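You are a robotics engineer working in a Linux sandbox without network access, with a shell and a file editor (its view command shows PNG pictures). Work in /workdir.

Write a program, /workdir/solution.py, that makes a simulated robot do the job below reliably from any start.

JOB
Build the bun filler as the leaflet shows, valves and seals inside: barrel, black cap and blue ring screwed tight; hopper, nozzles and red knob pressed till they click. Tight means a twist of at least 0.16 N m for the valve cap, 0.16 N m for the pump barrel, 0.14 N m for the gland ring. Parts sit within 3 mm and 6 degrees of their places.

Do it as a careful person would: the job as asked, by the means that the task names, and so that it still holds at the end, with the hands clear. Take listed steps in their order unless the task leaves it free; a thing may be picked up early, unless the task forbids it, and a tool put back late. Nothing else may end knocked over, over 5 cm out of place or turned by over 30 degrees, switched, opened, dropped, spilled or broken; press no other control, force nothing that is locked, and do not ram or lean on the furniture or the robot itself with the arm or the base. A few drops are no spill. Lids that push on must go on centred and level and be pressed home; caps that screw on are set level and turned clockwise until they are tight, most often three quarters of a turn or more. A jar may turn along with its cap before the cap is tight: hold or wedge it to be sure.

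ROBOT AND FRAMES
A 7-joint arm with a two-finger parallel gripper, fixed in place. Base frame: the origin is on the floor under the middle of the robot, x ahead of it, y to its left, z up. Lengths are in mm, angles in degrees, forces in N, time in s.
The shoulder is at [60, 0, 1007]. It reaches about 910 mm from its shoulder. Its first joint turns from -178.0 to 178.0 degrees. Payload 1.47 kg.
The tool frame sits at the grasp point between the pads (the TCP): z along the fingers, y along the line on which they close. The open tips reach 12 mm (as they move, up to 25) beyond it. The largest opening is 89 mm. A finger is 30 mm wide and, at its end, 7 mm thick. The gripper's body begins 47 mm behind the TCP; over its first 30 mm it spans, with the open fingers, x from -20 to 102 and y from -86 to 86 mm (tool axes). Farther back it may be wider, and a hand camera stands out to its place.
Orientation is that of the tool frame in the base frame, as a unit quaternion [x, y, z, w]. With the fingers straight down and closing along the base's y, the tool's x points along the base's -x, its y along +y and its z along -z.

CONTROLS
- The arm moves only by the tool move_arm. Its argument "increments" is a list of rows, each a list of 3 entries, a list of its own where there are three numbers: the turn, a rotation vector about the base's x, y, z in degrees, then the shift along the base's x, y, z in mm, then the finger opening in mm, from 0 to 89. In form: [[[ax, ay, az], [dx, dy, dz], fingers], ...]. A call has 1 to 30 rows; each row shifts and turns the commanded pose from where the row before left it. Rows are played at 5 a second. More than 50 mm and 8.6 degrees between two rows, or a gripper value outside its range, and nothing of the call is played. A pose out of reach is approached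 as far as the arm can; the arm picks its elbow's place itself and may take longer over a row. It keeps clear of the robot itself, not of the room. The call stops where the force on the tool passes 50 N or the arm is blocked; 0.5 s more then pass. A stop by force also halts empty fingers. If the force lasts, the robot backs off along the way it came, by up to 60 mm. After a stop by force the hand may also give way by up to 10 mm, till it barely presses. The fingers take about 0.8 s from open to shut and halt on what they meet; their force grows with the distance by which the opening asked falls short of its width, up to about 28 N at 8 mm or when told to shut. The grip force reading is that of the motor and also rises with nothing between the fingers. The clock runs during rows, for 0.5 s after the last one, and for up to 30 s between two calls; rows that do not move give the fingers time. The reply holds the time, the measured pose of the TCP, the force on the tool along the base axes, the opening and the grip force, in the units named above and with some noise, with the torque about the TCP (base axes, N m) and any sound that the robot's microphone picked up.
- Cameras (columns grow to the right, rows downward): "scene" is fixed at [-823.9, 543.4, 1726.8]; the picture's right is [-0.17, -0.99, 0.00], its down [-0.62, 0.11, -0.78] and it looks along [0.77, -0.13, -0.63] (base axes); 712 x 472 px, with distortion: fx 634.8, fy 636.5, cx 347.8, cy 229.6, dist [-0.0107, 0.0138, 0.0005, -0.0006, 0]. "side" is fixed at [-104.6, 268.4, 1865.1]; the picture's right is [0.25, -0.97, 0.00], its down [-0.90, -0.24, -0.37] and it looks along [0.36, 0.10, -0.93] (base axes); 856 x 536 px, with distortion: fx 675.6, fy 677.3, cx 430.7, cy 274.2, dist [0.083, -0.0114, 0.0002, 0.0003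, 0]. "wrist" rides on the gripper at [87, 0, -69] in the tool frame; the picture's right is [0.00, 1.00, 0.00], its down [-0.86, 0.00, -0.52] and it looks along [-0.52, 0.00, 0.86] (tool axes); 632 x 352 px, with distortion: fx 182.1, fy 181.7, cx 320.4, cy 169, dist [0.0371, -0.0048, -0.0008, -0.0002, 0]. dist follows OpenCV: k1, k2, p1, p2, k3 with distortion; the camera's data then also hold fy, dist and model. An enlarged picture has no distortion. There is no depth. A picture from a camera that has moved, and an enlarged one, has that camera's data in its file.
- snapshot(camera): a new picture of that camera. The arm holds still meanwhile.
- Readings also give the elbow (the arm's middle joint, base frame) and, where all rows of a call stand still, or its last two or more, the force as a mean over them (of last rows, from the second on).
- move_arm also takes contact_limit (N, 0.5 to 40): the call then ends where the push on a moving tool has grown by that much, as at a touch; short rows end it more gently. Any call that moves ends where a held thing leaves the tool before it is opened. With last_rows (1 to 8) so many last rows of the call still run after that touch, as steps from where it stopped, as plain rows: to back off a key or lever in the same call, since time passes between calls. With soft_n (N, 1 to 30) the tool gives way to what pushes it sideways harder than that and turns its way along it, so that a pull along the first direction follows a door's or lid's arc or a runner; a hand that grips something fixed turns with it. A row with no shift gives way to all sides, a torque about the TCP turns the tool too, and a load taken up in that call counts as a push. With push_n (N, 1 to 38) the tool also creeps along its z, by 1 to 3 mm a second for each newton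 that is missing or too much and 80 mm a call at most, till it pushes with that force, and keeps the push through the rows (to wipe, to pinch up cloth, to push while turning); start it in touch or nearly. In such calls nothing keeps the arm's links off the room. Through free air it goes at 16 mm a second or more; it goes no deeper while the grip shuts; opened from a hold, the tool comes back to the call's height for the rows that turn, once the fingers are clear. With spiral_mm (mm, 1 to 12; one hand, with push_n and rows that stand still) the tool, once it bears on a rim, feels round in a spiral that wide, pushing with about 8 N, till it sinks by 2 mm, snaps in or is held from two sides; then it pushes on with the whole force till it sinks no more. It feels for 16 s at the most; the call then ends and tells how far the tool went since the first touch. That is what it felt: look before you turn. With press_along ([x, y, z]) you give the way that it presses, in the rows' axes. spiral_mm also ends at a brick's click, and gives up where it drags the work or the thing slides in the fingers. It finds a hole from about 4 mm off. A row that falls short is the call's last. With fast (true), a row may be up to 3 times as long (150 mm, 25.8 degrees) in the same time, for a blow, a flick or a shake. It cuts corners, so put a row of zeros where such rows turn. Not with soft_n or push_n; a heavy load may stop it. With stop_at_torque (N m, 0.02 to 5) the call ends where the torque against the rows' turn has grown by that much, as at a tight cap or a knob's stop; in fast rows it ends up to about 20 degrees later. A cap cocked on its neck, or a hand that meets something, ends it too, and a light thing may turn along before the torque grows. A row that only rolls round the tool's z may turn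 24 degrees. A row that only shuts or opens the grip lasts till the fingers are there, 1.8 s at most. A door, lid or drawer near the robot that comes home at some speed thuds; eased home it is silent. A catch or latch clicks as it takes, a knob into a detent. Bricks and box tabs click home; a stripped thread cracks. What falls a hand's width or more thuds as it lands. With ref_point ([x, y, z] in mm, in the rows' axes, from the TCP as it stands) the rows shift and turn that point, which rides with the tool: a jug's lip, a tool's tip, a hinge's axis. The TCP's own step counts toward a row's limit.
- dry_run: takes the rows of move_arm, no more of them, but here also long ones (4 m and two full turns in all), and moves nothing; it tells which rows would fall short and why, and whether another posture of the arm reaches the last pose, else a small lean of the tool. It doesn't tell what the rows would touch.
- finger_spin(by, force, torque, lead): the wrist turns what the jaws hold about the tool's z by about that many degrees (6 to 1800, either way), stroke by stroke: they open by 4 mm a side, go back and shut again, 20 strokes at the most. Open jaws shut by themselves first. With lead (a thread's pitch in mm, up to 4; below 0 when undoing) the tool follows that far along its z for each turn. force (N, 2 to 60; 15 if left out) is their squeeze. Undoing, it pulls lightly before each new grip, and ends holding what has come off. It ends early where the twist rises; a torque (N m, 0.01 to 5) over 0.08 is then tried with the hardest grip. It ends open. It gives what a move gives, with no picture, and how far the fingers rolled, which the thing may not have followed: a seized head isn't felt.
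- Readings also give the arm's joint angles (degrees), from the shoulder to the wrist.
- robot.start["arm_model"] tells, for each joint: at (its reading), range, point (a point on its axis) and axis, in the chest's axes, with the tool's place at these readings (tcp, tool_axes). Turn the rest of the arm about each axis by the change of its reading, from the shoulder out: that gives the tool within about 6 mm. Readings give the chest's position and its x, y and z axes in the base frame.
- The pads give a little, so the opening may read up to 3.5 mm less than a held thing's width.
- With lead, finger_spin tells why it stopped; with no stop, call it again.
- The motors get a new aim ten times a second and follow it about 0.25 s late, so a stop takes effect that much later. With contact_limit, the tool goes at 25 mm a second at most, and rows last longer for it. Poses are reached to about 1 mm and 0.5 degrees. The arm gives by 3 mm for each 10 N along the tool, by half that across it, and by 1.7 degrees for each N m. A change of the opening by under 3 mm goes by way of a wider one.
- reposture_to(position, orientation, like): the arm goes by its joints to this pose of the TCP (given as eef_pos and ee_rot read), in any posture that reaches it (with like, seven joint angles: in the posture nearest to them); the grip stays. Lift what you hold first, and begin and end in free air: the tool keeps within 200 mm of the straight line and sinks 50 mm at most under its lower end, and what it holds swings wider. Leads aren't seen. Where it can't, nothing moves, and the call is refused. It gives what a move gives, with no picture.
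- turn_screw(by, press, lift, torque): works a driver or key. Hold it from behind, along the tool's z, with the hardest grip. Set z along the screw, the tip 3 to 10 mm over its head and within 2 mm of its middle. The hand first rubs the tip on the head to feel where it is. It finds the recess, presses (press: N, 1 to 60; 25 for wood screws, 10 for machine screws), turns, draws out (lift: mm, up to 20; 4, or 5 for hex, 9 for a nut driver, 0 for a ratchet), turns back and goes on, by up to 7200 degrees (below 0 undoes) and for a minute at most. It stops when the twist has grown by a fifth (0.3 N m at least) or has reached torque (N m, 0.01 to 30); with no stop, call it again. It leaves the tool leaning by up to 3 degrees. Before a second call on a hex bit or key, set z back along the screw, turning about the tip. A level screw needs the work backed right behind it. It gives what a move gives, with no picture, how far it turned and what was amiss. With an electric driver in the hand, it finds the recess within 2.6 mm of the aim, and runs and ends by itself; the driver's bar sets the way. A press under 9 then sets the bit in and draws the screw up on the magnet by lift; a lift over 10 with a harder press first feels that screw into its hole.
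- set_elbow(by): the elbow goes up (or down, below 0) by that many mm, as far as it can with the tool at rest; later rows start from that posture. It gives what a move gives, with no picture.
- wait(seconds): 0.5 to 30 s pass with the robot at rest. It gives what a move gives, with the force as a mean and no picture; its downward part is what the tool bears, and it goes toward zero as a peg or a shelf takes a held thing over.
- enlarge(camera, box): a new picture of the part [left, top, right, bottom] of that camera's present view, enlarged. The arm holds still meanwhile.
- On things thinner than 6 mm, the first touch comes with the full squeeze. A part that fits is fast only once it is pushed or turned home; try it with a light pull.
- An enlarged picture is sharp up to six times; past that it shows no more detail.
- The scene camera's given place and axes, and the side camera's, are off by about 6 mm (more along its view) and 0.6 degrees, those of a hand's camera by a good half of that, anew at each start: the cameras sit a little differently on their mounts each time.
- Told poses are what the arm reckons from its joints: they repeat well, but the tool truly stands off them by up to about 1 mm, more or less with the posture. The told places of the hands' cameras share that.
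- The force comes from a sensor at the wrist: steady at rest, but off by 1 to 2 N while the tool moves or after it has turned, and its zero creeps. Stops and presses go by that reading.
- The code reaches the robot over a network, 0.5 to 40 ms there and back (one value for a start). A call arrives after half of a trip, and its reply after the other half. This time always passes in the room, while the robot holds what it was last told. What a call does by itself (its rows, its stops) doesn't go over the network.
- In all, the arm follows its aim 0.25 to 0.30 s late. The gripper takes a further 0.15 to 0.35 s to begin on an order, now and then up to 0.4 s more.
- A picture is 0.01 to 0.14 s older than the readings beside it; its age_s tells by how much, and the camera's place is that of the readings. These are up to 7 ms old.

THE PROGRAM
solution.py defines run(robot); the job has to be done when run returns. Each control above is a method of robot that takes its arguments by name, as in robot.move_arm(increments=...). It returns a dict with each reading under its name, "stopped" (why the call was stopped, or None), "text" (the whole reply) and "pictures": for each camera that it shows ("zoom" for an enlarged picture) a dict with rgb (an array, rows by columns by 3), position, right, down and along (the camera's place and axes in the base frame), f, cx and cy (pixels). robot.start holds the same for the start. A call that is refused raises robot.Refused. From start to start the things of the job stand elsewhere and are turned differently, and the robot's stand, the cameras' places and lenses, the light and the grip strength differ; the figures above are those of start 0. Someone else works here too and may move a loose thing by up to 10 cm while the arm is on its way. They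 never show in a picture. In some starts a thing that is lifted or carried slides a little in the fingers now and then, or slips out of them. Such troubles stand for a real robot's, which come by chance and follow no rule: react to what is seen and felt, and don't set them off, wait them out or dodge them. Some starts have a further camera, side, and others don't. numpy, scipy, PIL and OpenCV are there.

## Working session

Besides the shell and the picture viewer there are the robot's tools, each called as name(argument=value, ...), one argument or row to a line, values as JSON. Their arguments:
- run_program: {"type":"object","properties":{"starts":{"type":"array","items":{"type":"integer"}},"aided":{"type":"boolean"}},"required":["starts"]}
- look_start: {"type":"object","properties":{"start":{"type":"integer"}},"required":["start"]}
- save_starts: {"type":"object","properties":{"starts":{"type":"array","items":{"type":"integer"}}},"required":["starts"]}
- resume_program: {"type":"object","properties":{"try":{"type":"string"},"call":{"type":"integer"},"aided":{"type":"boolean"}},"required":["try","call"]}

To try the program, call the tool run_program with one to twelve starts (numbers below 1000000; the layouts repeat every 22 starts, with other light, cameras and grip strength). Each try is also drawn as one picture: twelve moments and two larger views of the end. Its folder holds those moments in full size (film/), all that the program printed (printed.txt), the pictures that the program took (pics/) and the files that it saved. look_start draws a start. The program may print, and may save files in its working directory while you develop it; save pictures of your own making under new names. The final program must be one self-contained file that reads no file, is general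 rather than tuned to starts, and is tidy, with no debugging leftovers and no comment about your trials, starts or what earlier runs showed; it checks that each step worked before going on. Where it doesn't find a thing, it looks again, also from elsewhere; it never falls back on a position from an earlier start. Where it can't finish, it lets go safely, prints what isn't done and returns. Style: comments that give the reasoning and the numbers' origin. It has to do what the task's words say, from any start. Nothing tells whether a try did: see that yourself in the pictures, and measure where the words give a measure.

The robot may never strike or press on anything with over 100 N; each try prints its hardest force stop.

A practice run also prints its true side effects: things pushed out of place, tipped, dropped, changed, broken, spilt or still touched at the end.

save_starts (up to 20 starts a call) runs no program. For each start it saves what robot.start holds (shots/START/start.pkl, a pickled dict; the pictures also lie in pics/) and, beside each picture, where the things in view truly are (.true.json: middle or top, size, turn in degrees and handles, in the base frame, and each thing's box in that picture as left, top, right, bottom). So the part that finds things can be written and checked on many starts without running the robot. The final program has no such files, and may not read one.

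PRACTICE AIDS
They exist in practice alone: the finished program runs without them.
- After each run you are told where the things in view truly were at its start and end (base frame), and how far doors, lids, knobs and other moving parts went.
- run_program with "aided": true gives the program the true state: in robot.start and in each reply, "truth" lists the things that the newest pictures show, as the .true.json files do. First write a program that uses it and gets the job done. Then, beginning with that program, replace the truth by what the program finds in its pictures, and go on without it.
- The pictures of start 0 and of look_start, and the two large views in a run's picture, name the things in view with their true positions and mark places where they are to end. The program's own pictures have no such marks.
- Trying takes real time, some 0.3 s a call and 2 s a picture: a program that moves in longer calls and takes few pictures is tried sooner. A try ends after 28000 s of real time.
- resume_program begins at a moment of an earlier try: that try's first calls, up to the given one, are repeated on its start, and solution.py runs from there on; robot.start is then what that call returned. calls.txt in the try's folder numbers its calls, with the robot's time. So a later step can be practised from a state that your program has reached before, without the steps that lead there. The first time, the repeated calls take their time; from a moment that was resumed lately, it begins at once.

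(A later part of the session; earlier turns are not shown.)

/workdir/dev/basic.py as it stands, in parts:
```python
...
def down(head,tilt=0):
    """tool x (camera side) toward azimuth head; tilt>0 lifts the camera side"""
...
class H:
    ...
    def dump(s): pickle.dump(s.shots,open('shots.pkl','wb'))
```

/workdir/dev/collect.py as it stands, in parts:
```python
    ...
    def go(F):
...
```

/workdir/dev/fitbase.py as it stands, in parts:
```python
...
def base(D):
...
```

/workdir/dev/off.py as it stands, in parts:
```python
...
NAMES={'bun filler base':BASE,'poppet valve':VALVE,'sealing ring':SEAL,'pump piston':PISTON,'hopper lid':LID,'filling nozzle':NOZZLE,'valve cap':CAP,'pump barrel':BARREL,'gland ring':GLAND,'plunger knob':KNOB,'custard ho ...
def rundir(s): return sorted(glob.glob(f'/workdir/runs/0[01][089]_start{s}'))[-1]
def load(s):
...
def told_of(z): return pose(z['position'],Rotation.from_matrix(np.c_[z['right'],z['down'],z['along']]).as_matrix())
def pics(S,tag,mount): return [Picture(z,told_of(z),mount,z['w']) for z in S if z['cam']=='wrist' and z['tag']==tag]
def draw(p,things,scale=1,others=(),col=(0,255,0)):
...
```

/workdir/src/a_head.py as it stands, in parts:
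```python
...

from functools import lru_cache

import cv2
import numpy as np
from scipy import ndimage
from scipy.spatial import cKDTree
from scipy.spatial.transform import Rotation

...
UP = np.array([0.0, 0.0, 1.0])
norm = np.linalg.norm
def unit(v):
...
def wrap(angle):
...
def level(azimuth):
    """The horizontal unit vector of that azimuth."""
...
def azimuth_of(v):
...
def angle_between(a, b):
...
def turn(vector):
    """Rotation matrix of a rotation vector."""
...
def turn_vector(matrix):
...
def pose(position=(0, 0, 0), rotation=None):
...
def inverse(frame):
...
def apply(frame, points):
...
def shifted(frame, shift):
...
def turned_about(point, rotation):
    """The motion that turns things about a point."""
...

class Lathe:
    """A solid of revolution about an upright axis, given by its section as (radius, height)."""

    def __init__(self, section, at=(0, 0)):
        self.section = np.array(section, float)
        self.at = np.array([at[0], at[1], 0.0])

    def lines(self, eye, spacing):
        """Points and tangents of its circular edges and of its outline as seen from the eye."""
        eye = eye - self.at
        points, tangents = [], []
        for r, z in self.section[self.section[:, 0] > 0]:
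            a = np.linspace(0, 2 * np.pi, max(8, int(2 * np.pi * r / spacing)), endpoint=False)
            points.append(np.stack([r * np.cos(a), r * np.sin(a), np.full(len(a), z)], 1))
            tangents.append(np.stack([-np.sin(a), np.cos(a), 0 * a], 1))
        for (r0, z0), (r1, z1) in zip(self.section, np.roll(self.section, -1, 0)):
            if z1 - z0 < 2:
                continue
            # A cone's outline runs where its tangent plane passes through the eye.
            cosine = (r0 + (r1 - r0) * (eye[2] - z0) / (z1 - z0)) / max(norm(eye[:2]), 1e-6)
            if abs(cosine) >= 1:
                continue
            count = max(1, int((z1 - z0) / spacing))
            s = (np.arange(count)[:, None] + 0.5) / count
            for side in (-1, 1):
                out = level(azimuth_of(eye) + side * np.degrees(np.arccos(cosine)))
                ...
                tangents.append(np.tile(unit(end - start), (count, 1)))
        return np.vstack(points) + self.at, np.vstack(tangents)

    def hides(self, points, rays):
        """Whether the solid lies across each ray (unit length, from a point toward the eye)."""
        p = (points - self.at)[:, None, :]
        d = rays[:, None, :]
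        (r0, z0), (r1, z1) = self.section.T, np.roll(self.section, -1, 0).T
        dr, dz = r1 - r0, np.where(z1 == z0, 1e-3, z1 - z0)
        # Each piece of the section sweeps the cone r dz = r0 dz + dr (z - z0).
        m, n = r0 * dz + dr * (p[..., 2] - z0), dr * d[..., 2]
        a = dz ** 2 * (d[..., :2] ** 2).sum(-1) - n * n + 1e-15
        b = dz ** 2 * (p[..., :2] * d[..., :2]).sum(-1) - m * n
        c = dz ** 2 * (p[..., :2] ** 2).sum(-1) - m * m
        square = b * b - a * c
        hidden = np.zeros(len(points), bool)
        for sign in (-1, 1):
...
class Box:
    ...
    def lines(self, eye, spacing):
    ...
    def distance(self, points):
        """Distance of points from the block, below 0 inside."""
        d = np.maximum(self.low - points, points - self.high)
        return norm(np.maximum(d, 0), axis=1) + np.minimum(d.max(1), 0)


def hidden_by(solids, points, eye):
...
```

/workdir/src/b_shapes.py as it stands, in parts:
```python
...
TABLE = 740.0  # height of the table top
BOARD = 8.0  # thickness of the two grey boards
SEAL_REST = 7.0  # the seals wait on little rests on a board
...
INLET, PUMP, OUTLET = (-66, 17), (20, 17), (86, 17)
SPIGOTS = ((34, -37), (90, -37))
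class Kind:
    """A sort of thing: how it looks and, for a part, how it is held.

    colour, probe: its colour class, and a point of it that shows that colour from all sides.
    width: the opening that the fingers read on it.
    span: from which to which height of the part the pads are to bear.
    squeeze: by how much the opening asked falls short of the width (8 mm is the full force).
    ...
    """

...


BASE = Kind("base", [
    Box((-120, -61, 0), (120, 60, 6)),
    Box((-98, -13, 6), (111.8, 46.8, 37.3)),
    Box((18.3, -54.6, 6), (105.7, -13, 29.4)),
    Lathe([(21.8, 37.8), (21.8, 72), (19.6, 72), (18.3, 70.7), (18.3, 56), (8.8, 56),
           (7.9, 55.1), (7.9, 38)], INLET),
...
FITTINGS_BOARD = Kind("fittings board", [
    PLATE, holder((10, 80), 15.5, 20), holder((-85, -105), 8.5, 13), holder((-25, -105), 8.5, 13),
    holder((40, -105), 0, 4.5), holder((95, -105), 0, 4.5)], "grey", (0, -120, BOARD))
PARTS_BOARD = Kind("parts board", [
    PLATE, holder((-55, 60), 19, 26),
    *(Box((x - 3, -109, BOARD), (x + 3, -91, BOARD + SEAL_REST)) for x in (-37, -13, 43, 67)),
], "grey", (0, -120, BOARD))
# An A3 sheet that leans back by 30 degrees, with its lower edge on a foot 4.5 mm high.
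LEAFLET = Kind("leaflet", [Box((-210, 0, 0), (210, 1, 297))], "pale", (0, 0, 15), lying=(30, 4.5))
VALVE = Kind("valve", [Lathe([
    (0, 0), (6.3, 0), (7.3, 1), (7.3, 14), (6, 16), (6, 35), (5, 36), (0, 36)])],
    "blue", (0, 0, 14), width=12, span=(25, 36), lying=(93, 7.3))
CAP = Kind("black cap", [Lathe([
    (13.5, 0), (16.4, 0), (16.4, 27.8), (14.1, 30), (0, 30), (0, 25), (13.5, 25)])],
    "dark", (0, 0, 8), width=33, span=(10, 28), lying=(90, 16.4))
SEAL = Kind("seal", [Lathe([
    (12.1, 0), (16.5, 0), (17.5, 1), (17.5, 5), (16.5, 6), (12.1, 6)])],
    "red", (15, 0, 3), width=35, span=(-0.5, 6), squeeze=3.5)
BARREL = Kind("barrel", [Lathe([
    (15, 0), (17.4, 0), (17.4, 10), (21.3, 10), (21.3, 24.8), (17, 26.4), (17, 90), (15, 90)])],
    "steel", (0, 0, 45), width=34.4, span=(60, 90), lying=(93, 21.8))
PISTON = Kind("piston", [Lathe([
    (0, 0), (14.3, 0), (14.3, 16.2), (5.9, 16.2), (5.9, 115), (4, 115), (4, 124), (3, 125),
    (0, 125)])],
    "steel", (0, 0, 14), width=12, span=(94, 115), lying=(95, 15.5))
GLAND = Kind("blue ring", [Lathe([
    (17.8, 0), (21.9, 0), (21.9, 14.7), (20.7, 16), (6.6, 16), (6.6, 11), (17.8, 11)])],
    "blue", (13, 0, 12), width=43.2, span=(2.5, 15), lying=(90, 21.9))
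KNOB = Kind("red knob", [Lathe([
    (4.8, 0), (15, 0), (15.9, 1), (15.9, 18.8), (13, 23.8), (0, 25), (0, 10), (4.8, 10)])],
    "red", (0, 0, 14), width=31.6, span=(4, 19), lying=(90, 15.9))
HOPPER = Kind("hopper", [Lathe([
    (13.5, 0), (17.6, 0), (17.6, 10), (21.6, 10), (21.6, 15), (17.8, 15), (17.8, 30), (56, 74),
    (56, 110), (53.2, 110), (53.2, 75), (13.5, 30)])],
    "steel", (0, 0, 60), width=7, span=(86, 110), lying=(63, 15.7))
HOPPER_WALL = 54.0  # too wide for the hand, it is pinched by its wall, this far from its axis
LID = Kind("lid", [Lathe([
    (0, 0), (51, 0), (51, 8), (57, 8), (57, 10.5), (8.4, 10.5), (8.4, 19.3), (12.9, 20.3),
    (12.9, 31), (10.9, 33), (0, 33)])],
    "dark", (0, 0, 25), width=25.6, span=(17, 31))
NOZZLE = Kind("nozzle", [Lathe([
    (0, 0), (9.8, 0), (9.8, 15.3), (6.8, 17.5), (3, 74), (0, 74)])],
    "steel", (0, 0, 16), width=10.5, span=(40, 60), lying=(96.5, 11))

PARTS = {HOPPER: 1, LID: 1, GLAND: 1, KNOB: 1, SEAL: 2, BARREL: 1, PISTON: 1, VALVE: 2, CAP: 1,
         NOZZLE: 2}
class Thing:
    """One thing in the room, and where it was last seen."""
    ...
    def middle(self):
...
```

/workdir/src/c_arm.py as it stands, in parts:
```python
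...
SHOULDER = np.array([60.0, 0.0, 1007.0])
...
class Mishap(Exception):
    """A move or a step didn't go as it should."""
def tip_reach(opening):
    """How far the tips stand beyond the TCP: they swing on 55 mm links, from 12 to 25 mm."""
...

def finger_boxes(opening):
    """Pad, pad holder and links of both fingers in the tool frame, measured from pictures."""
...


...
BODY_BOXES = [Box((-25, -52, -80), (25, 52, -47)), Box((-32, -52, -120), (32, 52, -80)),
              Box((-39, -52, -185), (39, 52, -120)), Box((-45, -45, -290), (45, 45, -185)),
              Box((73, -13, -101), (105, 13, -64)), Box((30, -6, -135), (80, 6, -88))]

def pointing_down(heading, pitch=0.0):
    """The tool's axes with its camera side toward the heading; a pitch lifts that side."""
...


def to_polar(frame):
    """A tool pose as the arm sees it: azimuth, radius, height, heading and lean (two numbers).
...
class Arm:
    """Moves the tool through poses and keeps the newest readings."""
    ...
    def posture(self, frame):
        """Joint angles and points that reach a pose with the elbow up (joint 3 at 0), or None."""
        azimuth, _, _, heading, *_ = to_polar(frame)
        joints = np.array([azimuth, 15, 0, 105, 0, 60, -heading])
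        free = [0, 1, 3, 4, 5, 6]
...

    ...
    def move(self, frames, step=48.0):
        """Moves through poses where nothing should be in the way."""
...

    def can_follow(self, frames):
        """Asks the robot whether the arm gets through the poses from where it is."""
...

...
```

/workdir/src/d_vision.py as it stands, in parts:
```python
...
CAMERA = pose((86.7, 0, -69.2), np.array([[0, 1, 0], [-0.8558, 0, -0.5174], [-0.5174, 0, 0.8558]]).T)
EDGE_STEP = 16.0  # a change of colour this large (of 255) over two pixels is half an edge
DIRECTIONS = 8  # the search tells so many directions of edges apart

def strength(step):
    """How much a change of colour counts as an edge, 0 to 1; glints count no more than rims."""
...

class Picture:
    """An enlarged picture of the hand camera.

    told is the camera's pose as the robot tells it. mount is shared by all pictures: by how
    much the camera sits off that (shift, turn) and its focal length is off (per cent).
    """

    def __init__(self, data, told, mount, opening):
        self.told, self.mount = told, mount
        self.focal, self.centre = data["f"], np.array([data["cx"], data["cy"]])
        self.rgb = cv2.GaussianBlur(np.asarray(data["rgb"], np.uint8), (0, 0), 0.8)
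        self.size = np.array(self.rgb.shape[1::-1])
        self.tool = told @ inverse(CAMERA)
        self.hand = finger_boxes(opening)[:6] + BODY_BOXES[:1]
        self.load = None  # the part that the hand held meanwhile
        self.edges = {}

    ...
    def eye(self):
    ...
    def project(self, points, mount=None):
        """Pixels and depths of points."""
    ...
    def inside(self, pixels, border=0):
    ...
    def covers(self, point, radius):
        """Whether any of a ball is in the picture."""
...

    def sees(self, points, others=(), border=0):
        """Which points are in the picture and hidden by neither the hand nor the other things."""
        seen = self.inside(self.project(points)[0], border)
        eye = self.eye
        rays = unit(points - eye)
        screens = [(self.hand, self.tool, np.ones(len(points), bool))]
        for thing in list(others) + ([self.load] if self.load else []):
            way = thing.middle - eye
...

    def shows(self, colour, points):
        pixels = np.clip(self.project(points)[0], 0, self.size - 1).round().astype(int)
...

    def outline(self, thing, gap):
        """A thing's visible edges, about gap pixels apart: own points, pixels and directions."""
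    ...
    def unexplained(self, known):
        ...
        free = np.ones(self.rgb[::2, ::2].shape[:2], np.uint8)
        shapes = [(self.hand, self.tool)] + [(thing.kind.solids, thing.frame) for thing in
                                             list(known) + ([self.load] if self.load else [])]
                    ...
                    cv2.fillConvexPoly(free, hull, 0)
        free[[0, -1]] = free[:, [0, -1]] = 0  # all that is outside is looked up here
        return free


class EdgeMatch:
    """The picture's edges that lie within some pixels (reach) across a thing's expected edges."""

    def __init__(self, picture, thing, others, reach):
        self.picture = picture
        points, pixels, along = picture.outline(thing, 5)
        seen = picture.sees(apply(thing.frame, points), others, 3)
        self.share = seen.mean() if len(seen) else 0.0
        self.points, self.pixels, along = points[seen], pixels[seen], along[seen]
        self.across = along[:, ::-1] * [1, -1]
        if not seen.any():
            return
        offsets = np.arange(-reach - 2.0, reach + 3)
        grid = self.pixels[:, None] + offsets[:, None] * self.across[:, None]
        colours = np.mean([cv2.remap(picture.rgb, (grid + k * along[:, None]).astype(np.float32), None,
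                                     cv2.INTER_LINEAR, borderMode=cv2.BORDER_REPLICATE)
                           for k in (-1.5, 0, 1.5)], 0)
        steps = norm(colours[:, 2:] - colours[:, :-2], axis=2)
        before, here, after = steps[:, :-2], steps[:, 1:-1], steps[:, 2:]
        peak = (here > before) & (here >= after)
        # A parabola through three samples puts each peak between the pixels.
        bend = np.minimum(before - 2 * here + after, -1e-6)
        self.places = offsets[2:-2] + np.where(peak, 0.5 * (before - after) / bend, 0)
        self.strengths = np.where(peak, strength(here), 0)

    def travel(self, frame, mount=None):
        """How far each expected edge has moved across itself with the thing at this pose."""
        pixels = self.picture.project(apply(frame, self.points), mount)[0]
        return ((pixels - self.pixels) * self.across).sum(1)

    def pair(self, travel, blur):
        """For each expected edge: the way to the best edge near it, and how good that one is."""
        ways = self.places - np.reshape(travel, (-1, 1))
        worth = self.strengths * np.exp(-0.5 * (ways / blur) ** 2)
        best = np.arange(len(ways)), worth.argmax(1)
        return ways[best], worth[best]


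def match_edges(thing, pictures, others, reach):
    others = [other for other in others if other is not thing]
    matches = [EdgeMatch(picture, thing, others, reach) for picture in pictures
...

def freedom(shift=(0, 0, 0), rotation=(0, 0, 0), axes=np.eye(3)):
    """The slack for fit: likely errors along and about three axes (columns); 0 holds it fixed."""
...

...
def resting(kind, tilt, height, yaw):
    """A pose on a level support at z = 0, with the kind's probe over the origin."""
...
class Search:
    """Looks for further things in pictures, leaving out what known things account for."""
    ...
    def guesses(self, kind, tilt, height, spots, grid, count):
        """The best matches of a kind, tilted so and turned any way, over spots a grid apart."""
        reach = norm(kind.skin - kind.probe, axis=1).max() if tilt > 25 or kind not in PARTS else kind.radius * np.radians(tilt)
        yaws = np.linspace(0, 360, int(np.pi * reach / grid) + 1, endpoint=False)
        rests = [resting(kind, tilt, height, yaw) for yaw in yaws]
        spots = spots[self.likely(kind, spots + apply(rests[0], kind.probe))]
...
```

```bash
cd /workdir && python - <<'EOF'
s=open('src/a_head.py').read()
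s=s.replace('''        return np.vstack(points) + self.at


class Box:''','''        return np.vstack(points) + self.at

    def distance(self, points):
        """Distance of points from the solid, below 0 inside."""
        p = np.stack([norm((points - self.at)[:, :2], axis=1), points[:, 2]], 1)[:, None] - self.section
        side = np.roll(self.section, -1, 0) - self.section
        along = np.clip((p * side).sum(2) / (side * side).sum(1), 0, 1)
        gap = norm(p - along[..., None] * side, axis=2).min(1)
        # From inside, a way straight outward crosses the section's outline an odd number of times.
        s = p[..., 1] / np.where(side[:, 1] == 0, 1e-9, side[:, 1])
        crossed = ((p[..., 1] >= 0) != (p[..., 1] >= side[:, 1])) & (s * side[:, 0] > p[..., 0])
        return np.where(crossed.sum(1) % 2, -gap, gap)


class Box:''')
s=s.replace('''        """Distance of points from the block, below 0 inside."""\n''','')
s=s.replace("from functools import lru_cache\n","from collections import namedtuple\nfrom functools import lru_cache\nfrom itertools import product\n").replace("from scipy import ndimage\nfrom scipy.spatial import cKDTree\n","from scipy.spatial import ConvexHull\n")
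s=s.replace('''class Lathe:''','''def within_hull(corners, points, margin=0.0):
    """Which points lie, seen from above, inside the convex hull of the corners or a margin round it."""
    sides = ConvexHull(corners[:, :2]).equations
    return np.all([points[:, :2] @ side[:2] + side[2] < margin for side in sides], 0)


class Lathe:''')
open('src/a_head.py','w').write(s)

s=open('src/b_shapes.py').read()
s=s.replace('"steel", (0, 0, 14), width=12, span=(94, 115)','"steel", (0, 0, 50), width=11.8, span=(94, 115)')
s=s.replace('width=33, span=(10, 28)','width=32.8, span=(10, 28)').replace('width=35, span=(-0.5, 6)','width=35, span=(0.3, 6)')
s=s.replace('width=34.4,','width=34,').replace('width=43.2,','width=43.8,').replace('width=31.6,','width=31.8,').replace('width=25.6,','width=25.8,').replace('width=10.5,','width=10.6,')
s=s.replace("    width: the opening that the fingers read on it.\n","    width: how thick it is between the fingers.\n")
open('src/b_shapes.py','w').write(s)

s=open('src/d_vision.py').read()
old=s[s.index('    def sees(self'):s.index('    def shows(self')]
new='''    def sees(self, points, others=(), border=0):
        """Which points are in the picture and hidden by neither the hand nor the other things."""
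        seen = self.inside(self.project(points)[0], border)
        seen[seen] = in_sight(points[seen], self.eye, self.screens + list(others))
        return seen

'''
s=s.replace(old,new)
s=s.replace('''class Picture:''','''def in_sight(points, eye, things):
    """Which points the things don't hide from the eye."""
    seen, rays = np.ones(len(points), bool), unit(points - eye)
    for thing in things:
        way, back = thing.middle - eye, inverse(thing.frame)
        near = seen & (way @ way - (rays @ way) ** 2 < thing.kind.radius ** 2)
        if near.any():
            seen[near] = ~hidden_by(thing.kind.solids, apply(back, points[near]), apply(back, eye))
    return seen


class Picture:''')
s=s.replace('''    much the camera sits off that (shift, turn) and its focal length is off (per cent).
''','''    much the camera sits off that (shift, turn) and its focal length is off (per cent).
    screens are the hand and what it held, as they stood then.
''')
s=s.replace('''told, mount, opening):
        self.told, self.mount = told, mount
''','''told, mount, screens):
        self.told, self.mount, self.screens = told, mount, screens
''')
s=s.replace('''        self.tool = told @ inverse(CAMERA)
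        self.hand = finger_boxes(opening)[:6] + BODY_BOXES[:1]
        self.load = None  # the part that the hand held meanwhile
''','')
old=s[s.index('        shapes = [(self.hand'):s.index('        free[[0, -1]]')]
new='''        for thing in self.screens + list(known):
            for solid in thing.kind.solids:
                pixels, depths = self.project(apply(thing.frame, solid.lines(UP, 2)[0]))
                pixels = np.int32(np.round(pixels[depths > 10] / 2))
                if thing.kind in SUPPORTS and isinstance(solid, Box):  # parts may stand on these
                    free[tuple(pixels[self.inside(2 * pixels)].T[::-1])] = 0
                elif len(pixels):
                    cv2.fillConvexPoly(free, cv2.convexHull(pixels), 0)
        free = cv2.erode(free, None)
'''
s=s.replace(old,new)
old=s[s.index('class EdgeMatch'):s.index('def freedom')]
new='''class EdgeMatch:
    """The picture's edges that lie near a thing's expected edges: within a few times blur (mm)."""

    def __init__(self, picture, thing, others, blur):
        self.picture = picture
        self.blur = max(blur * picture.focal / picture.project(thing.middle)[1], 1.2)  # in pixels
        points, pixels, along = picture.outline(thing, 5)
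        seen = picture.sees(apply(thing.frame, points), others, 3)
        self.share = seen.mean() if len(seen) else 0.0
        self.points, self.pixels, along = points[seen], pixels[seen], along[seen]
        self.across = along[:, ::-1] * [1, -1]
        if not seen.any():
            return
        reach = int(2.5 * self.blur) + 4
        offsets = np.arange(-reach, reach + 1.0)
        grid = self.pixels[:, None] + offsets[:, None] * self.across[:, None]
        colours = np.mean([cv2.remap(picture.rgb, (grid + k * along[:, None]).astype(np.float32), None,
                                     cv2.INTER_LINEAR, borderMode=cv2.BORDER_REPLICATE)
                           for k in (-1.5, 0, 1.5)], 0)
        steps = norm(colours[:, 2:] - colours[:, :-2], axis=2)
        before, here, after = steps[:, :-2], steps[:, 1:-1], steps[:, 2:]
        peak = (here > before) & (here >= after)
        # A parabola through three samples puts each peak between the pixels.
        bend = np.minimum(before - 2 * here + after, -1e-6)
        self.places = offsets[2:-2] + np.where(peak, 0.5 * (before - after) / bend, 0)
        self.strengths = np.where(peak, strength(here), 0)

    def travel(self, frame, mount=None):
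        """How far each expected edge has moved across itself with the thing at this pose."""
        pixels = self.picture.project(apply(frame, self.points), mount)[0]
        return ((pixels - self.pixels) * self.across).sum(1)

    def pair(self, travel=0):
        """For each expected edge: the way to the best edge near it, and how good that one is."""
        ways = self.places - np.reshape(travel, (-1, 1))
        worth = self.strengths * np.exp(-0.5 * (ways / self.blur) ** 2)
        best = np.arange(len(ways)), worth.argmax(1)
        return ways[best], worth[best]


def match_edges(thing, pictures, others, blur):
    matches = [EdgeMatch(picture, thing, others, blur) for picture in pictures
               if picture.covers(thing.middle, thing.kind.radius)]
    return [match for match in matches if len(match.points) >= 12]


def likeness(thing, pictures, others=()):
    """Which share of a thing's edges the pictures show; less if a blue or red one isn't so."""
    others = [other for other in others if other is not thing]
    total = weight = 0.0
    for match in match_edges(thing, pictures, others, SHAPE_ERROR):
        score = match.pair()[1].mean()
        if thing.kind.colour in ("blue", "red"):
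            skin = apply(thing.frame, thing.kind.skin[::5])
            skin = skin[match.picture.sees(skin, others)]
            # Glints, shade and the rim's mixed pixels take up to half of it.
            score *= min(1, 2 * match.picture.shows(thing.kind.colour, skin).sum() / max(len(skin), 1))
        total, weight = total + match.share * score, weight + match.share
    return total / (weight + 0.03)


def fit(thing, pictures, slack, others=(), blur=4.0, mount_slack=None):
    """Moves a thing until its edges lie on those in the pictures, and returns it as a new Thing.

    slack has one row for each way in which the thing is free: a shift and a turn about its
    middle (six numbers), of the size by which it is likely to be off. blur: from how far (mm)
    edges pull at first; it halves from round to round. With mount_slack the camera's mount is
    fitted too.
    """
    others = [other for other in others if other is not thing]
    slack = np.array(slack, float)
    mount, first_mount = pictures[0].mount, pictures[0].mount.copy()
    x = np.zeros(len(slack) + (0 if mount_slack is None else len(mount)))

    def state(x):
        motion = x[:len(slack)] @ slack
        frame = shifted(turned_about(thing.middle, turn(motion[3:])) @ thing.frame, motion[:3])
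        return frame, first_mount + (0 if mount_slack is None else x[len(slack):] * mount_slack)

    for blur in np.geomspace(blur, SHAPE_ERROR, int(np.log2(blur / SHAPE_ERROR)) + 2):
        matches = match_edges(Thing(thing.kind, state(x)[0]), pictures, others, blur)
        for _ in range(5):
            states = [state(x)] + [state(x + 1e-3 * e) for e in np.eye(len(x))]
            normal, right = np.eye(len(x)), -x
            for match in matches:
                travel, *nudged = (match.travel(*s) for s in states)
                slope = (np.array(nudged) - travel) / 1e-3
                ways, worth = match.pair(travel)
                # Neighbouring samples err alike, so about four of them make one measurement.
                weighted = slope * worth / (4 * match.blur ** 2)
                normal, right = normal + weighted @ slope.T, right + weighted @ ways
            x = x + np.linalg.solve(normal, right)
        mount[:] = state(x)[1]
    result = Thing(thing.kind, state(x)[0])
    result.score = likeness(result, pictures, others)
    return result


'''
s=s.replace(old,new)
s=s.replace("DIRECTIONS = 8","SHAPE_ERROR = 0.5  # how far the measured shapes may be from the real ones\nDIRECTIONS = 8")
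s=s.replace('''        reach = norm(kind.skin - kind.probe, axis=1).max() if tilt > 25 or kind not in PARTS else kind.radius * np.radians(tilt)
        yaws = np.linspace(0, 360, int(np.pi * reach / grid) + 1, endpoint=False)
''','''        # Between two yaws no edge moves by more than two spots. Upright, a round part has one.
        lever = norm(kind.skin - kind.probe, axis=1).max()
        lever *= np.sin(np.radians(tilt)) if kind in PARTS else 1
        yaws = np.linspace(0, 360, int(np.pi * lever / grid) + 1, endpoint=False)
''')
open('src/d_vision.py','w').write(s)

s=open('src/c_arm.py').read()
old=s[s.index('def finger_boxes'):s.index('def pointing_down')]
new='''@lru_cache(maxsize=None)
def hand_shape(opening):
    """The hand as blocks in the tool frame, measured from pictures."""
    y, z = opening / 2, tip_reach(opening)
    # A pad, its holder and three blocks for the links.
    finger = [((-16, y, z - 41), (16, y + 7, z)), ((-8, y, z - 52), (8, y + 14, z - 9)),
              ((-14, min(y, 13), -62), (14, y + 18, z - 40)), ((-7, y + 10, z - 75), (7, y + 33, z - 42)),
              ((-7, y + 30, z - 95), (7, min(y + 52, 86), z - 55))]
    # The gripper's body, which widens toward the wrist, the wrist, the camera and its strut.
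    body = [((-25, -52, -80), (25, 52, -47)), ((-32, -52, -120), (32, 52, -80)),
            ((-39, -52, -185), (39, 52, -120)), ((-45, -45, -290), (45, 45, -185)),
            ((73, -13, -101), (105, 13, -64)), ((30, -6, -135), (80, 6, -88))]
    fingers = [Box(np.multiply(a, (1, side, 1)), np.multiply(b, (1, side, 1)))
               for a, b in finger for side in (1, -1)]
    return fingers + [Box(*corners) for corners in body]


@lru_cache(maxsize=None)
def hand_points(opening):
    """Points all over the hand, for keeping it clear of things.

    The pads end 2.5 mm short: so the same clearance that keeps the hand 3 mm from its
    neighbours lets the tips go down to half a millimetre over the table.
    """
    boxes = hand_shape(opening)
    points = np.vstack([box.skin(4 if k < 4 else 10) for k, box in enumerate(boxes)])
    return np.minimum(points, [np.inf, np.inf, tip_reach(opening) - 2.5])


@lru_cache(maxsize=None)
def hand_in_view(opening):
    """What the camera sees of the hand: the fingers and the front of the body."""
    boxes = hand_shape(opening)
    return Kind("hand", boxes[:6] + boxes[10:11], "dark", (0, 0, 0))


'''
s=s.replace(old,new)
open('src/c_arm.py','w').write(s)
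s=open('src/b_shapes.py').read()
s=s.replace("# An A3 sheet","SUPPORTS = (BASE, FITTINGS_BOARD, PARTS_BOARD)\n# An A3 sheet")
open('src/b_shapes.py','w').write(s)
s=open('dev/off.py').read()
s=s.replace("Picture(z,told_of(z),mount,z['w'])","Picture(z,told_of(z),mount,[Thing(hand_in_view(round(z['w'])),z['tool'])])")
open('dev/off.py','w').write(s)
EOF
cat > src/e_room.py <<'EOF'


# ----------------------------------------------------------------------------------------
# What is known of the room.
# ----------------------------------------------------------------------------------------

# Things show 55 to 85 % of their edges; clutter that happens to fit stays under 50 %.
CONVINCING = 0.52


class Room:
    """Where the things are, as last seen."""

    def __init__(self):
        self.table = None  # points that span the table top
        self.base = None
        self.furniture = []  # the boards and the leaflet
        self.loose = []
        self.mounted = []

    @property
    def things(self):
        return ([self.base] if self.base else []) + self.furniture + self.loose + self.mounted

    def others(self, *left_out):
        return [thing for thing in self.things if thing not in left_out]

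    def move_base(self, frame):
        motion = frame @ inverse(self.base.frame)
        for thing in [self.base] + self.mounted:
            thing.frame = motion @ thing.frame

    def find_table(self, pictures):
        """The table is the largest patch, at its height, that all views show as wood."""
        steps = np.arange(-1100, 1100, 10)
        points = np.stack(np.meshgrid(steps, steps, TABLE), -1).reshape(-1, 3)
        votes, views = np.zeros((2, len(points)))
        for picture in pictures:
            seen = picture.inside(picture.project(points)[0])
            views[seen] += 1
            votes[seen] += picture.shows("wood", points[seen])
        wood = np.uint8(votes > 0.6 * views).reshape(len(steps), -1)
        # Things on the table cut its wood into pieces; widened by 50 mm they join up.
        count, patches = cv2.connectedComponents(cv2.dilate(wood, np.ones((11, 11))))
        if count < 2:
            raise Mishap("no table is in view")
        largest = np.bincount(patches[wood > 0]).argmax()
        self.table = points[(patches == largest).ravel()]

    def spots(self, grid, centre=SHOULDER, radius=1000):
        """A grid of places on the table, or on what lies flat on it, round a centre."""
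        steps = np.arange(-radius, radius, grid)
        spots = np.stack(np.meshgrid(centre[0] + steps, centre[1] + steps, TABLE), -1).reshape(-1, 3)
        spots = spots[norm((spots - centre)[:, :2], axis=1) < radius]
        spots = spots[within_hull(self.table, spots)]
        for thing in self.things:
            if thing.kind in SUPPORTS:
                own = apply(inverse(thing.frame), spots)[:, :2]
                for box in thing.kind.solids:
                    if isinstance(box, Box):
                        over = ((own > box.low[:2]) & (own < box.high[:2])).all(1)
                        spots[over, 2] = np.maximum(spots[over, 2], TABLE + box.high[2])
        return spots

    def find_fixture(self, kind, pictures, **where):
        """The base, a board or the leaflet, with how well it matches as its score; or None."""
        guesses = Search(pictures, [thing for thing in self.things if thing.kind is not kind]).guesses(
            kind, *(kind.lying or (0, 0)), self.spots(10, **where) * [1, 1, 0] + TABLE * UP, 10, 1)
        if not guesses or guesses[0].score < 0.45:
            return None
        return fit(guesses[0], pictures, freedom((8, 8, 0), (0, 0, 4)), blur=8)

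    def find_parts(self, kind, count, pictures, ghosts=(), **where):
        """Up to so many more parts of a kind, the likeliest first; ghosts are known not to be any."""
        search, found = Search(pictures, self.things), []
        # Parts stand, lean with one side on a board's edge, lie, or stand on their heads.
        # The later ways cost much more time, and are tried only while a part is missing.
        lean = np.degrees(np.arctan(BOARD / (1.2 * kind.girth)))
        standing = [(0, 0)] + [(0, SEAL_REST)] * (kind is SEAL)
        standing += [(lean, BOARD / 1.2)] * bool(kind.height < 2 * kind.girth)
        fallen = [kind.lying] * bool(kind.lying) + [(180, kind.height)] * (kind is not SEAL)
        for ways in [standing, fallen] if kind.colour == "steel" else [standing + fallen]:
            for tilt, height in ways:
                grid = 8 if kind.radius > 60 and 45 < tilt < 135 else 3
                for guess in search.guesses(kind, tilt, height, self.spots(grid, **where), grid, count + 2):
                    if guess.score > 0.3 and all(norm(guess.middle - ghost.middle) > 10 for ghost in ghosts):
                        slack = freedom((grid, grid, grid), (10, 10, 0), guess.frame[:3, :3])
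                        found.append(fit(guess, pictures, slack, self.things, blur=grid + 1))
                        found[-1].score = (found[-1].score + guess.score) / 2
            best = []
            for thing in sorted(found, key=lambda thing: -thing.score):
                if all(norm(thing.middle - other.middle) > 1.5 * kind.radius for other in best):
                    best.append(thing)
            if sum(thing.score > CONVINCING for thing in best) >= count:
                break
        return best[:count + EXTRA]

    def clearance(self, points, left_out=(), enough=30.0):
        """How near the points come to the table and the things, up to enough."""
        least = min(points[:, 2].min() - TABLE, enough)
        extent = Box(points.min(0), points.max(0))
        for thing in self.others(*left_out):
            if extent.distance(thing.middle[None])[0] > thing.kind.radius + least:
                continue
            own = apply(inverse(thing.frame), points)
            bounds, reach = thing.kind.bounds, max(least, 0)
            own = own[((own > bounds.low - reach) & (own < bounds.high + reach)).all(1)]
            for solid in thing.kind.solids if len(own) else ():
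                least = min(least, solid.distance(own).min())
        return least
EXTRA=0
EOF
cat > dev/test_find.py <<'EOF'
exec(open('/workdir/dev/off.py').read())
EXTRA=1
for s in map(int,sys.argv[1:]):
    S,st,T=load(s); mount=np.zeros(7); t0=time.time()
    P=pics(S,'survey',mount); B=pics(S,'base',mount); room=Room(); room.find_table(P)
    b=room.find_fixture(BASE,P); out=[f'base {b.score:.2f}']
    room.base=fit(b,B+P,freedom((5,5,.5),(0,0,2)),blur=8,mount_slack=np.array([4,4,6,.4,.4,.4,.3]))
    for kind,name in ((LEAFLET,'bun filler leaflet'),(FITTINGS_BOARD,'grey fittings board'),(PARTS_BOARD,'grey parts board')):
        t=[t for t in T if t['name']==name][0]; f=room.find_fixture(kind,P)
        if f is None: out.append('NO '+name); continue
        room.furniture.append(f); e=wrap(azimuth_of(f.frame[:3,0])-t['yaw']); out.append(f'{f.score:.2f}'+(' BADYAW%d'%e if abs(e)>2 else ''))
    t1=time.time()
    for kind,n in PARTS.items():
        G=room.find_parts(kind,n,P); tr=[t for t in T if NAMES.get(t['name']) is kind]
        def d(r):
            t=min(tr,key=lambda t:norm(r.middle-t['centre'])); e=norm(r.middle-t['centre']); a=angle_between(r.axis,UP)-t['tilt']
            return f'{r.score*100:.0f}'+(f'(BAD {e:.0f}mm {a:.0f}deg)' if e>4 or abs(a)>8 else '')
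        out.append(kind.name.split()[-1]+' '+','.join(d(r) for r in G[:n])+('/%.0f'%(100*G[n].score) if len(G)>n else ' MISSING' if len(G)<n else ''))
        room.loose+=G[:n]
    print(s,' '.join(out),round(t1-t0),round(time.time()-t1),flush=True)
    pickle.dump((room.table,[(t.kind.name,t.frame) for t in room.things]),open(f'/workdir/dev/room{s}.pkl','wb'))
EOF
python dev/test_find.py 44 45 46 47 48 49 50 51 52 53 > /tmp/a.txt 2>&1 & python dev/test_find.py 54 55 56 57 58 59 60 61 62 63 > /tmp/b.txt 2>&1; wait; cat /tmp/a.txt /tmp/b.txt
```

```text
44 base 0.52 0.55 0.57 0.55 hopper 66 lid 82 ring 69 knob 63/42 seal 72,72 barrel 63 piston 62/38 valve 66,61 cap 64/40 nozzle 66,60/42 26 34
45 base 0.58 0.88 0.61 0.59 hopper 59 lid 80 ring 73 knob 69 seal 74,71 barrel 67 piston 61 valve 65,46(BAD 2mm 178deg) cap 75/46 nozzle 65,63/34 26 25
46 base 0.56 0.85 0.53 0.48 hopper 60 lid 78 ring 69 knob 64 seal 68,65 barrel 63 piston 59 valve 65,54 cap 61 nozzle 58,57 19 20
47 base 0.51 0.87 0.53 0.52 hopper 61 lid 80 ring 66/21 knob 59 seal 70,70 barrel 63 piston 60 valve 64,60 cap 60/38 nozzle 61,60/30 20 24
48 base 0.59 0.86 0.55 0.57 hopper 62 lid 79 ring 73 knob 67 seal 71,68 barrel 69 piston 62/28 valve 59,56 cap 60 nozzle 63,59 19 21
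49 base 0.52 0.94 0.52 0.48 hopper 61 lid 78 ring 66 knob 65 seal 68,68 barrel 66 piston 57 valve 66,66 cap 59/37 nozzle 61,57/36 22 23
50 base 0.59 0.92 0.60 0.60 hopper 65/32 lid 78 ring 76 knob 69 seal 72,70 barrel 70 piston 67/36 valve 73,71 cap 66 nozzle 66,64 20 20
51 base 0.51 0.52 0.50 0.53 hopper 56 lid 80 ring 70 knob 57 seal 69,69 barrel 62 piston 61 valve 64,64 cap 59/47 nozzle 59,54/30 21 23
52 base 0.43 0.53 0.56 0.55 hopper 62/40 lid 80 ring 72 knob 64 seal 73,70 barrel 61 piston 61 valve 64,61 cap 65/41 nozzle 60,55/38 22 22
53 base 0.45 0.83 0.53 0.42 hopper 60 lid 79 ring 66 knob 58 seal 68,68 barrel 60 piston 55 valve 68,61 cap 63 nozzle 54,50/39 23 32
54 base 0.56 0.88 0.68 0.51 hopper 62 lid 79 ring 77/37 knob 68/29 seal 71,70 barrel 67 piston 60/37 valve 69,69 cap 75/40 nozzle 70,66/35 23 24
55 base 0.54 0.78 0.58 0.52 hopper 64 lid 80 ring 70/25 knob 69 seal 71,70 barrel 63/36 piston 63/29 valve 70,66 cap 60/45 nozzle 62,61 26 38
56 base 0.57 0.92 0.55 0.56 hopper 69/35 lid 80 ring 72/20 knob 58/30 seal 70,69 barrel 65 piston 55 valve 64,57 cap 62/41 nozzle 65,61/35 24 44
57 base 0.62 0.82 0.55 0.44 hopper 62 lid 79 ring 71 knob 65 seal 70,70 barrel 68 piston 62 valve 63,60 cap 67 nozzle 62,58/35 21 26
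58 base 0.57 0.84 0.55 0.51 hopper 59 lid 82 ring 74 knob 66 seal 72,70 barrel 67 piston 62 valve 66,66 cap 61 nozzle 61,60/32 25 24
59 base 0.54 0.89 0.57 0.55 hopper 65 lid 82 ring 71 knob 67/27 seal 71,71 barrel 64 piston 61 valve 68,63 cap 66 nozzle 66,55/39 21 26
60 base 0.52 0.86 0.56 0.47 hopper 61 lid 81 ring 71 knob 63 seal 70,70 barrel 70 piston 56/33 valve 68,62 cap 61 nozzle 63,58 18 17
61 base 0.61 0.88 0.54 0.49 hopper 57 lid 78 ring 68/22 knob 57 seal 69,67 barrel 62 piston 55 valve 64,58 cap 56 nozzle 59,57 19 21
62 base 0.60 0.87 0.48 0.49 hopper 59 lid 81 ring 70/22 knob 54 seal 69,66 barrel 63 piston 56 valve 66,53 cap 63 nozzle 55,55 17 26
63 base 0.59 0.89 0.58 0.54 hopper 63 lid 81 ring 71 knob 67 seal 73,71 barrel 66 piston 58 valve 70,68 cap 66 nozzle 64,59 21 19
```

```bash
cd /workdir && sed -i 's/return best\[:count + EXTRA\]/return best[:count]/; /^EXTRA=0/d' src/e_room.py && python - <<'EOF'
s=open('src/e_room.py').read()
old=s[s.index('    def spots('):s.index('    def find_fixture')]
new='''    def ground(self, points):
        """The height of the level surface under each point: the table, a board or the base."""
        heights = np.full(len(points), TABLE)
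        for thing in self.things:
            if thing.kind in SUPPORTS:
                own = apply(inverse(thing.frame), points)[:, :2]
                for box in (solid for solid in thing.kind.solids if isinstance(solid, Box)):
                    over = ((own > box.low[:2]) & (own < box.high[:2])).all(1)
                    heights[over] = np.maximum(heights[over], TABLE + box.high[2])
        return heights

    def spots(self, grid, centre=SHOULDER, radius=1000):
        """A grid of places round a centre where something could stand."""
        steps = np.arange(-radius, radius, grid)
        spots = np.stack(np.meshgrid(centre[0] + steps, centre[1] + steps, TABLE), -1).reshape(-1, 3)
        spots = spots[norm((spots - centre)[:, :2], axis=1) < radius]
        spots = spots[within_hull(self.table, spots)]
        spots[:, 2] = self.ground(spots)
        return spots

    def free_spots(self, part):
        """A few roomy, level places well within reach where a part can be set down."""
        spots = self.spots(20)
        reach = norm((spots - SHOULDER)[:, :2], axis=1)
        # Between the things that stand on the table there is sure to be table.
        feet = np.vstack([apply(thing.frame, thing.kind.skin) for thing in self.furniture + [self.base]])
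        spots = spots[(reach > 440) & (reach < 670) & within_hull(feet[feet[:, 2] < TABLE + 10], spots, -25)]
        footprint = (part.kind.girth if part.kind is LID else 22) + 8
        for azimuth in range(0, 360, 45):
            spots = spots[self.ground(spots + footprint * level(azimuth)) == spots[:, 2]]
        standing = np.vstack([apply(thing.frame, thing.kind.skin) for thing in self.others(part)])
        room = cKDTree(standing[standing[:, 2] > TABLE + BOARD + 2, :2]).query(spots[:, :2])[0]
        spots, room = spots[room > part.kind.girth + 20], room[room > part.kind.girth + 20]
        chosen = []
        for spot in spots[np.argsort(norm(spots - part.middle, axis=1) / 15 - np.minimum(room, 100))]:
            if len(chosen) < 5 and all(norm(spot - other) > 80 for other in chosen):
                chosen.append(spot)
        return chosen

'''
s=s.replace(old,new)
open('src/e_room.py','w').write(s)
s=open('src/a_head.py').read()
s=s.replace("import ConvexHull","import ConvexHull, cKDTree")
open('src/a_head.py','w').write(s)
s=open('src/c_arm.py').read()
s=s.replace('''        azimuth, _, _, heading, *_ = to_polar(frame)
        joints =''','''        # The wrist's centre, 247 mm behind the TCP and 76 mm off the tool's axis, can't be
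        # farther from the shoulder than upper arm and forearm are long.
        x, y, z = apply(inverse(frame), SHOULDER)
        if np.hypot(np.hypot(x, y) - 76, z + 247) > 645:
            return None
        azimuth, _, _, heading, *_ = to_polar(frame)
        joints =''')
s=s.replace('''    def can_follow(self''','''    def settle(self, frame):
        """Takes out what friction in the joints leaves of a move, up to a millimetre."""
        for _ in range(3):
            error = frame[:3, 3] - self.tool[:3, 3]
            if norm(error) < 0.3 and norm(turn_vector(frame @ inverse(self.tool))) < 0.3:
                break
            self.move([frame @ inverse(self.tool) @ self.aim])

    def can_follow(self''')
open('src/c_arm.py','w').write(s)
EOF
cat > src/f_plan.py <<'EOF'


# ----------------------------------------------------------------------------------------
# Planning how to hold a part, so that the hand fits both where it is and where it is to go.
# ----------------------------------------------------------------------------------------

BACK_OFF = 45.0  # the hand comes and goes along its fingers over this length
CLEAR = 2.9  # the least distance that the hand keeps from all that it doesn't grip
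PITCHES = (0, 6, -6, 12, -12, 20, -20, 30, -30, 40, -40, 50, 60, 68, 90, 110, 125, 135)

Grasp = namedtuple("Grasp", "cost pitch frame")  # frame: the tool's pose in the part's frame
Access = namedtuple("Access", "cost tool opening part")  # how the open hand gets at a part


@lru_cache(maxsize=None)
def grasps(kind):
    """The ways to hold a part with the fingers closing square to its axis, the firmest first."""
    low, high = kind.span
    tip, hand, ways = tip_reach(kind.width), hand_points(round(kind.width + 2, 1)), []
    for pitch, side in product(PITCHES, (HOPPER_WALL, -HOPPER_WALL) if kind is HOPPER else (0,)):
        rotation, options = pointing_down(0, pitch), []
        bearing = np.linspace([0, side, low], [0, side, high], 30)
        # A point of the pads, across from their middle and deep behind their tips, is put on
        # the line along which they bear.
        for across, deep, rise in product((0, 5, -5, 10, -10), (3, 9), (0, 3, (high - low) / 2)):
            height = low + rise + deep * max(np.cos(np.radians(pitch)), 0)
            frame = pose([0, side, height] - rotation @ [across, 0, tip - deep], rotation)
            x, _, z = apply(inverse(frame), bearing).T
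            held = (high - low) * np.mean((abs(x) < 14) & (z < tip + 0.01) & (z > tip - 35))
            firmness = min(held / min(high - low, 20), 1)
            if firmness > 0.45 and kind.solids[0].distance(apply(frame, hand)).min() > 0.6:
                options.append(Grasp(abs(pitch) / 10 + 4 * (1 - firmness) + abs(across) / 30 + rise / 20
                                     - deep / 50, pitch, frame))
        for option in sorted(options, key=lambda grasp: grasp.cost):
            if all(way.pitch != pitch or norm(way.frame - option.frame) > 2.9 for way in ways):
                ways.append(option)
    return sorted(ways, key=lambda grasp: grasp.cost)


def backed_off(tool, by=BACK_OFF):
    return tool @ pose((0, 0, -by))


def squared_up(frame):
    """A round part's frame, turned about its own axis so that its y is level."""
    axis = frame[:3, 2]
    y = unit(np.cross(axis, frame[:3, 3] - SHOULDER) if abs(axis[2]) > 0.9999 else np.cross(UP, axis))
    return pose(frame[:3, 3], np.stack([np.cross(y, axis), y, axis], 1))


class Planner:
    """Chooses grasps that the arm can reach and for which the hand has room."""

    def __init__(self, arm, room):
        self.arm, self.room = arm, room

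    def strain(self, tool):
        """How awkward a pose is for the arm; infinite where it can't get there."""
        posture = self.arm.posture(tool)
        if posture is None:
            return np.inf
        joints, points = posture
        # The forearm and the wrist's housing are up to 85 mm thick about their axes.
        if self.room.clearance(np.linspace(points[3], points[4], 4), enough=85) < 85:
            return np.inf
        # With the upper arm leaning back the shoulder spins round; near the end of the roll
        # the elbow swings out.
        return 0.3 * (joints[1] < 3) + abs(joints[6]) / 150 + max(abs(joints[6]) - 140, 0) / 15

    def access(self, part, grasp, left_out):
        """The best turn about a part's axis at which the open hand can come to a grasp, or None."""
        kind, best = part.kind, None
        tools = [squared_up(part.frame) @ pose(rotation=turn(roll * UP)) @ grasp.frame
                 for roll in range(0, 360, 10)]
        costs = [abs(to_polar(tool)[3]) / 150 + abs(tool[2, 1]) * 3 for tool in tools]
        for k, gap in product(np.argsort(costs), (8, 4)):
            tool, opening = tools[k], round(kind.width + 2 * gap)
            cost = (8 - gap) / 8
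            if best and costs[k] + cost >= best.cost or tool[2, 2] > -0.3:
                continue
            shut = apply(tool, hand_points(round(kind.width)))
            if shut[:, 2].min() < TABLE + CLEAR:
                continue
            cost += abs(tool[2, 1]) * 3 + self.strain(backed_off(tool))
            if np.isinf(cost) or np.isinf(self.strain(tool)) or self.room.clearance(shut, left_out, 4) < CLEAR:
                continue
            way = [backed_off(tool, by) for by in (0, 12, 28, BACK_OFF)]
            way += [shifted(tool, 30 * UP), shifted(way[-1], 40 * UP), shifted(way[-1], 90 * UP)]
            for frame in way:
                clearance = self.room.clearance(apply(frame, hand_points(opening)), left_out, 12)
                cost += (12 - clearance) / 20
                if clearance < CLEAR:
                    break
            else:
                if not best or cost < best.cost:
                    best = Access(cost, tool, opening, part)
        return best

    def transfer(self, part, goals, allowed=lambda grasp: True):
        """The best way to take a part and put it in one of the poses: (grasp, take, put) or None."""
        best, least = None, np.inf
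        for grasp in filter(allowed, grasps(part.kind)):
            # The hand is never quite free, which costs about 1 even at the best.
            if grasp.cost + 1.5 > least:
                break
            take = self.access(part, grasp, [part])
            for goal in goals if take else ():
                put = self.access(Thing(part.kind, goal), grasp, [part])
                if put and grasp.cost + take.cost + put.cost < least:
                    best, least = (grasp, take, put), grasp.cost + take.cost + put.cost
                    break
        return best

    def to_seat(self, part, step):
        """The way from where a part is straight to its place on the filler, or None."""
        def allowed(grasp):
            if step.fixing == "screw":  # the wrist's roll must be the thread's axis
                return grasp.pitch == 0 and abs(grasp.frame[0, 3]) < 0.1
            return abs(grasp.pitch) <= 30
        return self.transfer(part, [self.room.base.frame @ pose((*step.port, step.rest))], allowed)

    def aside(self, part):
        """The way to stand a part on a free spot or, failing that, to lay it down handier there."""
        spots = self.room.free_spots(part)
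        plan = self.transfer(part, [pose(spot) for spot in spots], lambda grasp: grasp.pitch < 90)
        if plan or not part.kind.lying:
            return plan
        # With its top toward the robot it is the easiest to stand up from there.
        return self.transfer(part, [
            shifted(resting(part.kind, *part.kind.lying, azimuth_of(spot - SHOULDER) + 90 + skew), spot)
            for spot in spots for skew in (0, 60, -60)])
EOF
cat > src/g_steps.py <<'EOF'


# ----------------------------------------------------------------------------------------
# The leaflet's steps, in its order. Heights are those of the part's foot over the table:
# entry, where it meets what it goes onto; rest, down to where the hand lowers it freely;
# seat, where it ends. The fingers don't fit into the sockets, so the inlet valve and the
# seals are let go with the tips on the rim and slide down the last centimetre in the bore.
# ----------------------------------------------------------------------------------------

Step = namedtuple("Step", "name kind port onto entry rest seat fixing")
STEPS = [
    Step("inlet valve", VALVE, INLET, BASE, 72, 48, 38, "drop"),
    Step("outlet valve", VALVE, OUTLET, BASE, 62, 38.5, 38, "drop"),
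    Step("black cap", CAP, OUTLET, BASE, 74, 60, 52, "screw"),
    Step("hopper seal", SEAL, INLET, BASE, 74, 72.3, 56, "drop"),
    Step("barrel seal", SEAL, PUMP, BASE, 54, 54.3, 38, "drop"),
    Step("barrel", BARREL, PUMP, BASE, 54, 50, 44, "screw"),
    Step("piston", PISTON, PUMP, BARREL, 134, 44.5, 44, "drop"),
    Step("blue ring", GLAND, PUMP, PISTON, 169, 130, 124, "screw"),
    Step("red knob", KNOB, PUMP, PISTON, 169, 165, 160, "press"),
    Step("hopper", HOPPER, INLET, BASE, 74, 68, 62, "press"),
    Step("lid", LID, INLET, HOPPER, 172, 169, 164, "press"),
    Step("first nozzle", NOZZLE, SPIGOTS[0], BASE, 42, 37, 30, "press"),
    Step("second nozzle", NOZZLE, SPIGOTS[1], BASE, 42, 37, 30, "press"),
]
EOF
cat >> dev/off.py <<'EOF'
KINDS={k.name:k for k in list(PARTS)+[BASE,LEAFLET,FITTINGS_BOARD,PARTS_BOARD]}
def load_room(s):
    tab,th=pickle.load(open(f'/workdir/dev/room{s}.pkl','rb')); room=Room(); room.table=tab
    th=[Thing(KINDS[n],f) for n,f in th]; room.base=th[0]; room.furniture=th[1:4]; room.loose=th[4:]
    for t in room.loose:
        a=angle_between(t.axis,UP)
        if a<5 or a>170: t.frame=pose([*t.middle[:2],room.ground(t.middle[None])[0]+7*(t.kind is SEAL)])
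        else:
            p=apply(t.frame,t.kind.skin); t.frame=shifted(t.frame,max(0,740-p[:,2].min())*UP)
    class R: pass
    r=R(); r.start=pickle.load(open(rundir(s)+'/start.pkl','rb'))[0]
    return room,Arm(r),r
EOF
cat > dev/test_plan.py <<'EOF'
exec(open('/workdir/dev/off.py').read())
t0=time.time(); print({k.name:len(grasps(k)) for k in PARTS},time.time()-t0)
for s in map(int,sys.argv[1:]):
    room,arm,_=load_room(s); pl=Planner(arm,room); out=[]; T0=time.time()
    for st in STEPS:
        part=[t for t in room.loose if t.kind is st.kind][0]; o=st.kind.name.split()[-1]; t0=time.time()
        f=lambda p:f"p{p[0].pitch}({to_polar(p[1].tool)[3]:.0f}>{to_polar(p[2].tool)[3]:.0f} c{p[0].cost+p[1].cost+p[2].cost:.1f})"
        for k in range(3):
            p=pl.to_seat(part,st)
            if p: o+=' '+f(p); break
            p=pl.aside(part)
            if not p: o+=' FAIL'; break
            o+=' aside '+f(p); part.frame=p[2].part.frame
        else: o+=' FAIL'
        if 'aside' in o or 'FAIL' in o or p[0].pitch or p[1].cost+p[2].cost>3 or time.time()-t0>4: out.append(o+' %.0fs'%(time.time()-t0))
        room.loose.remove(part); room.mounted.append(Thing(st.kind,room.base.frame@pose((*st.port,st.seat))))
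    print(s%22,' | '.join(out),round(time.time()-T0),flush=True)
EOF
timeout 550 python dev/test_plan.py 44 45 46 47  > /tmp/a.txt 2>&1 & timeout 550 python dev/test_plan.py 50 54 56 58 > /tmp/b.txt 2>&1; wait; cat /tmp/a.txt /tmp/b.txt
```

```text
{'hopper': 44, 'lid': 184, 'blue ring': 304, 'red knob': 298, 'seal': 218, 'barrel': 305, 'piston': 306, 'valve': 191, 'black cap': 298, 'nozzle': 264} 14.85577392578125
0 ring aside p-6(36>0 c1.6) p0(-0>-0 c0.0) 1s | knob p6(40>-0 c1.0) 0s | nozzle p-6(0>-139 c2.3) 7s | nozzle aside p90(-41>116 c11.3) aside p90(116>116 c11.7) aside p90(116>116 c11.7) FAIL 19s 29
1 valve p20(30>0 c3.7) 6s | hopper p30(17>14 c5.8) 0s 8
2 hopper p30(-4>3 c5.5) 0s 2
3 valve p6(0>0 c1.2) 1s | cap aside p30(-8>-30 c4.3) p0(0>-0 c-0.2) 2s | seal p6(0>0 c2.8) 7s | piston p6(-0>0 c0.7) 0s | lid p12(0>0 c1.0) 0s | nozzle p-6(-0>-150 c2.1) 5s 16
{'hopper': 44, 'lid': 184, 'blue ring': 304, 'red knob': 298, 'seal': 218, 'barrel': 305, 'piston': 306, 'valve': 191, 'black cap': 298, 'nozzle': 264} 15.552465200424194
6 valve p12(20>0 c2.5) 7s | cap aside p60(34>-102 c8.6) p0(0>-0 c-0.2) 7s | ring aside p30(-0>30 c5.3) p0(-0>-0 c0.0) 2s | hopper aside p40(63>-25 c7.0) p0(5>4 c-0.1) 2s | nozzle p6(-0>-0 c0.5) 0s 19
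10 valve aside p60(-45>112 c10.0) p0(-0>0 c0.2) 2s 5
12 barrel aside p90(50>-118 c10.8) aside p60(-118>-91 c7.4) p0(0>0 c-0.2) 6s | hopper FAIL 1s 9
14 ring aside p20(8>20 c3.6) p0(0>0 c0.0) 8s | nozzle p6(29>0 c1.3) 3s | nozzle p6(0>0 c0.4) 0s 12
```

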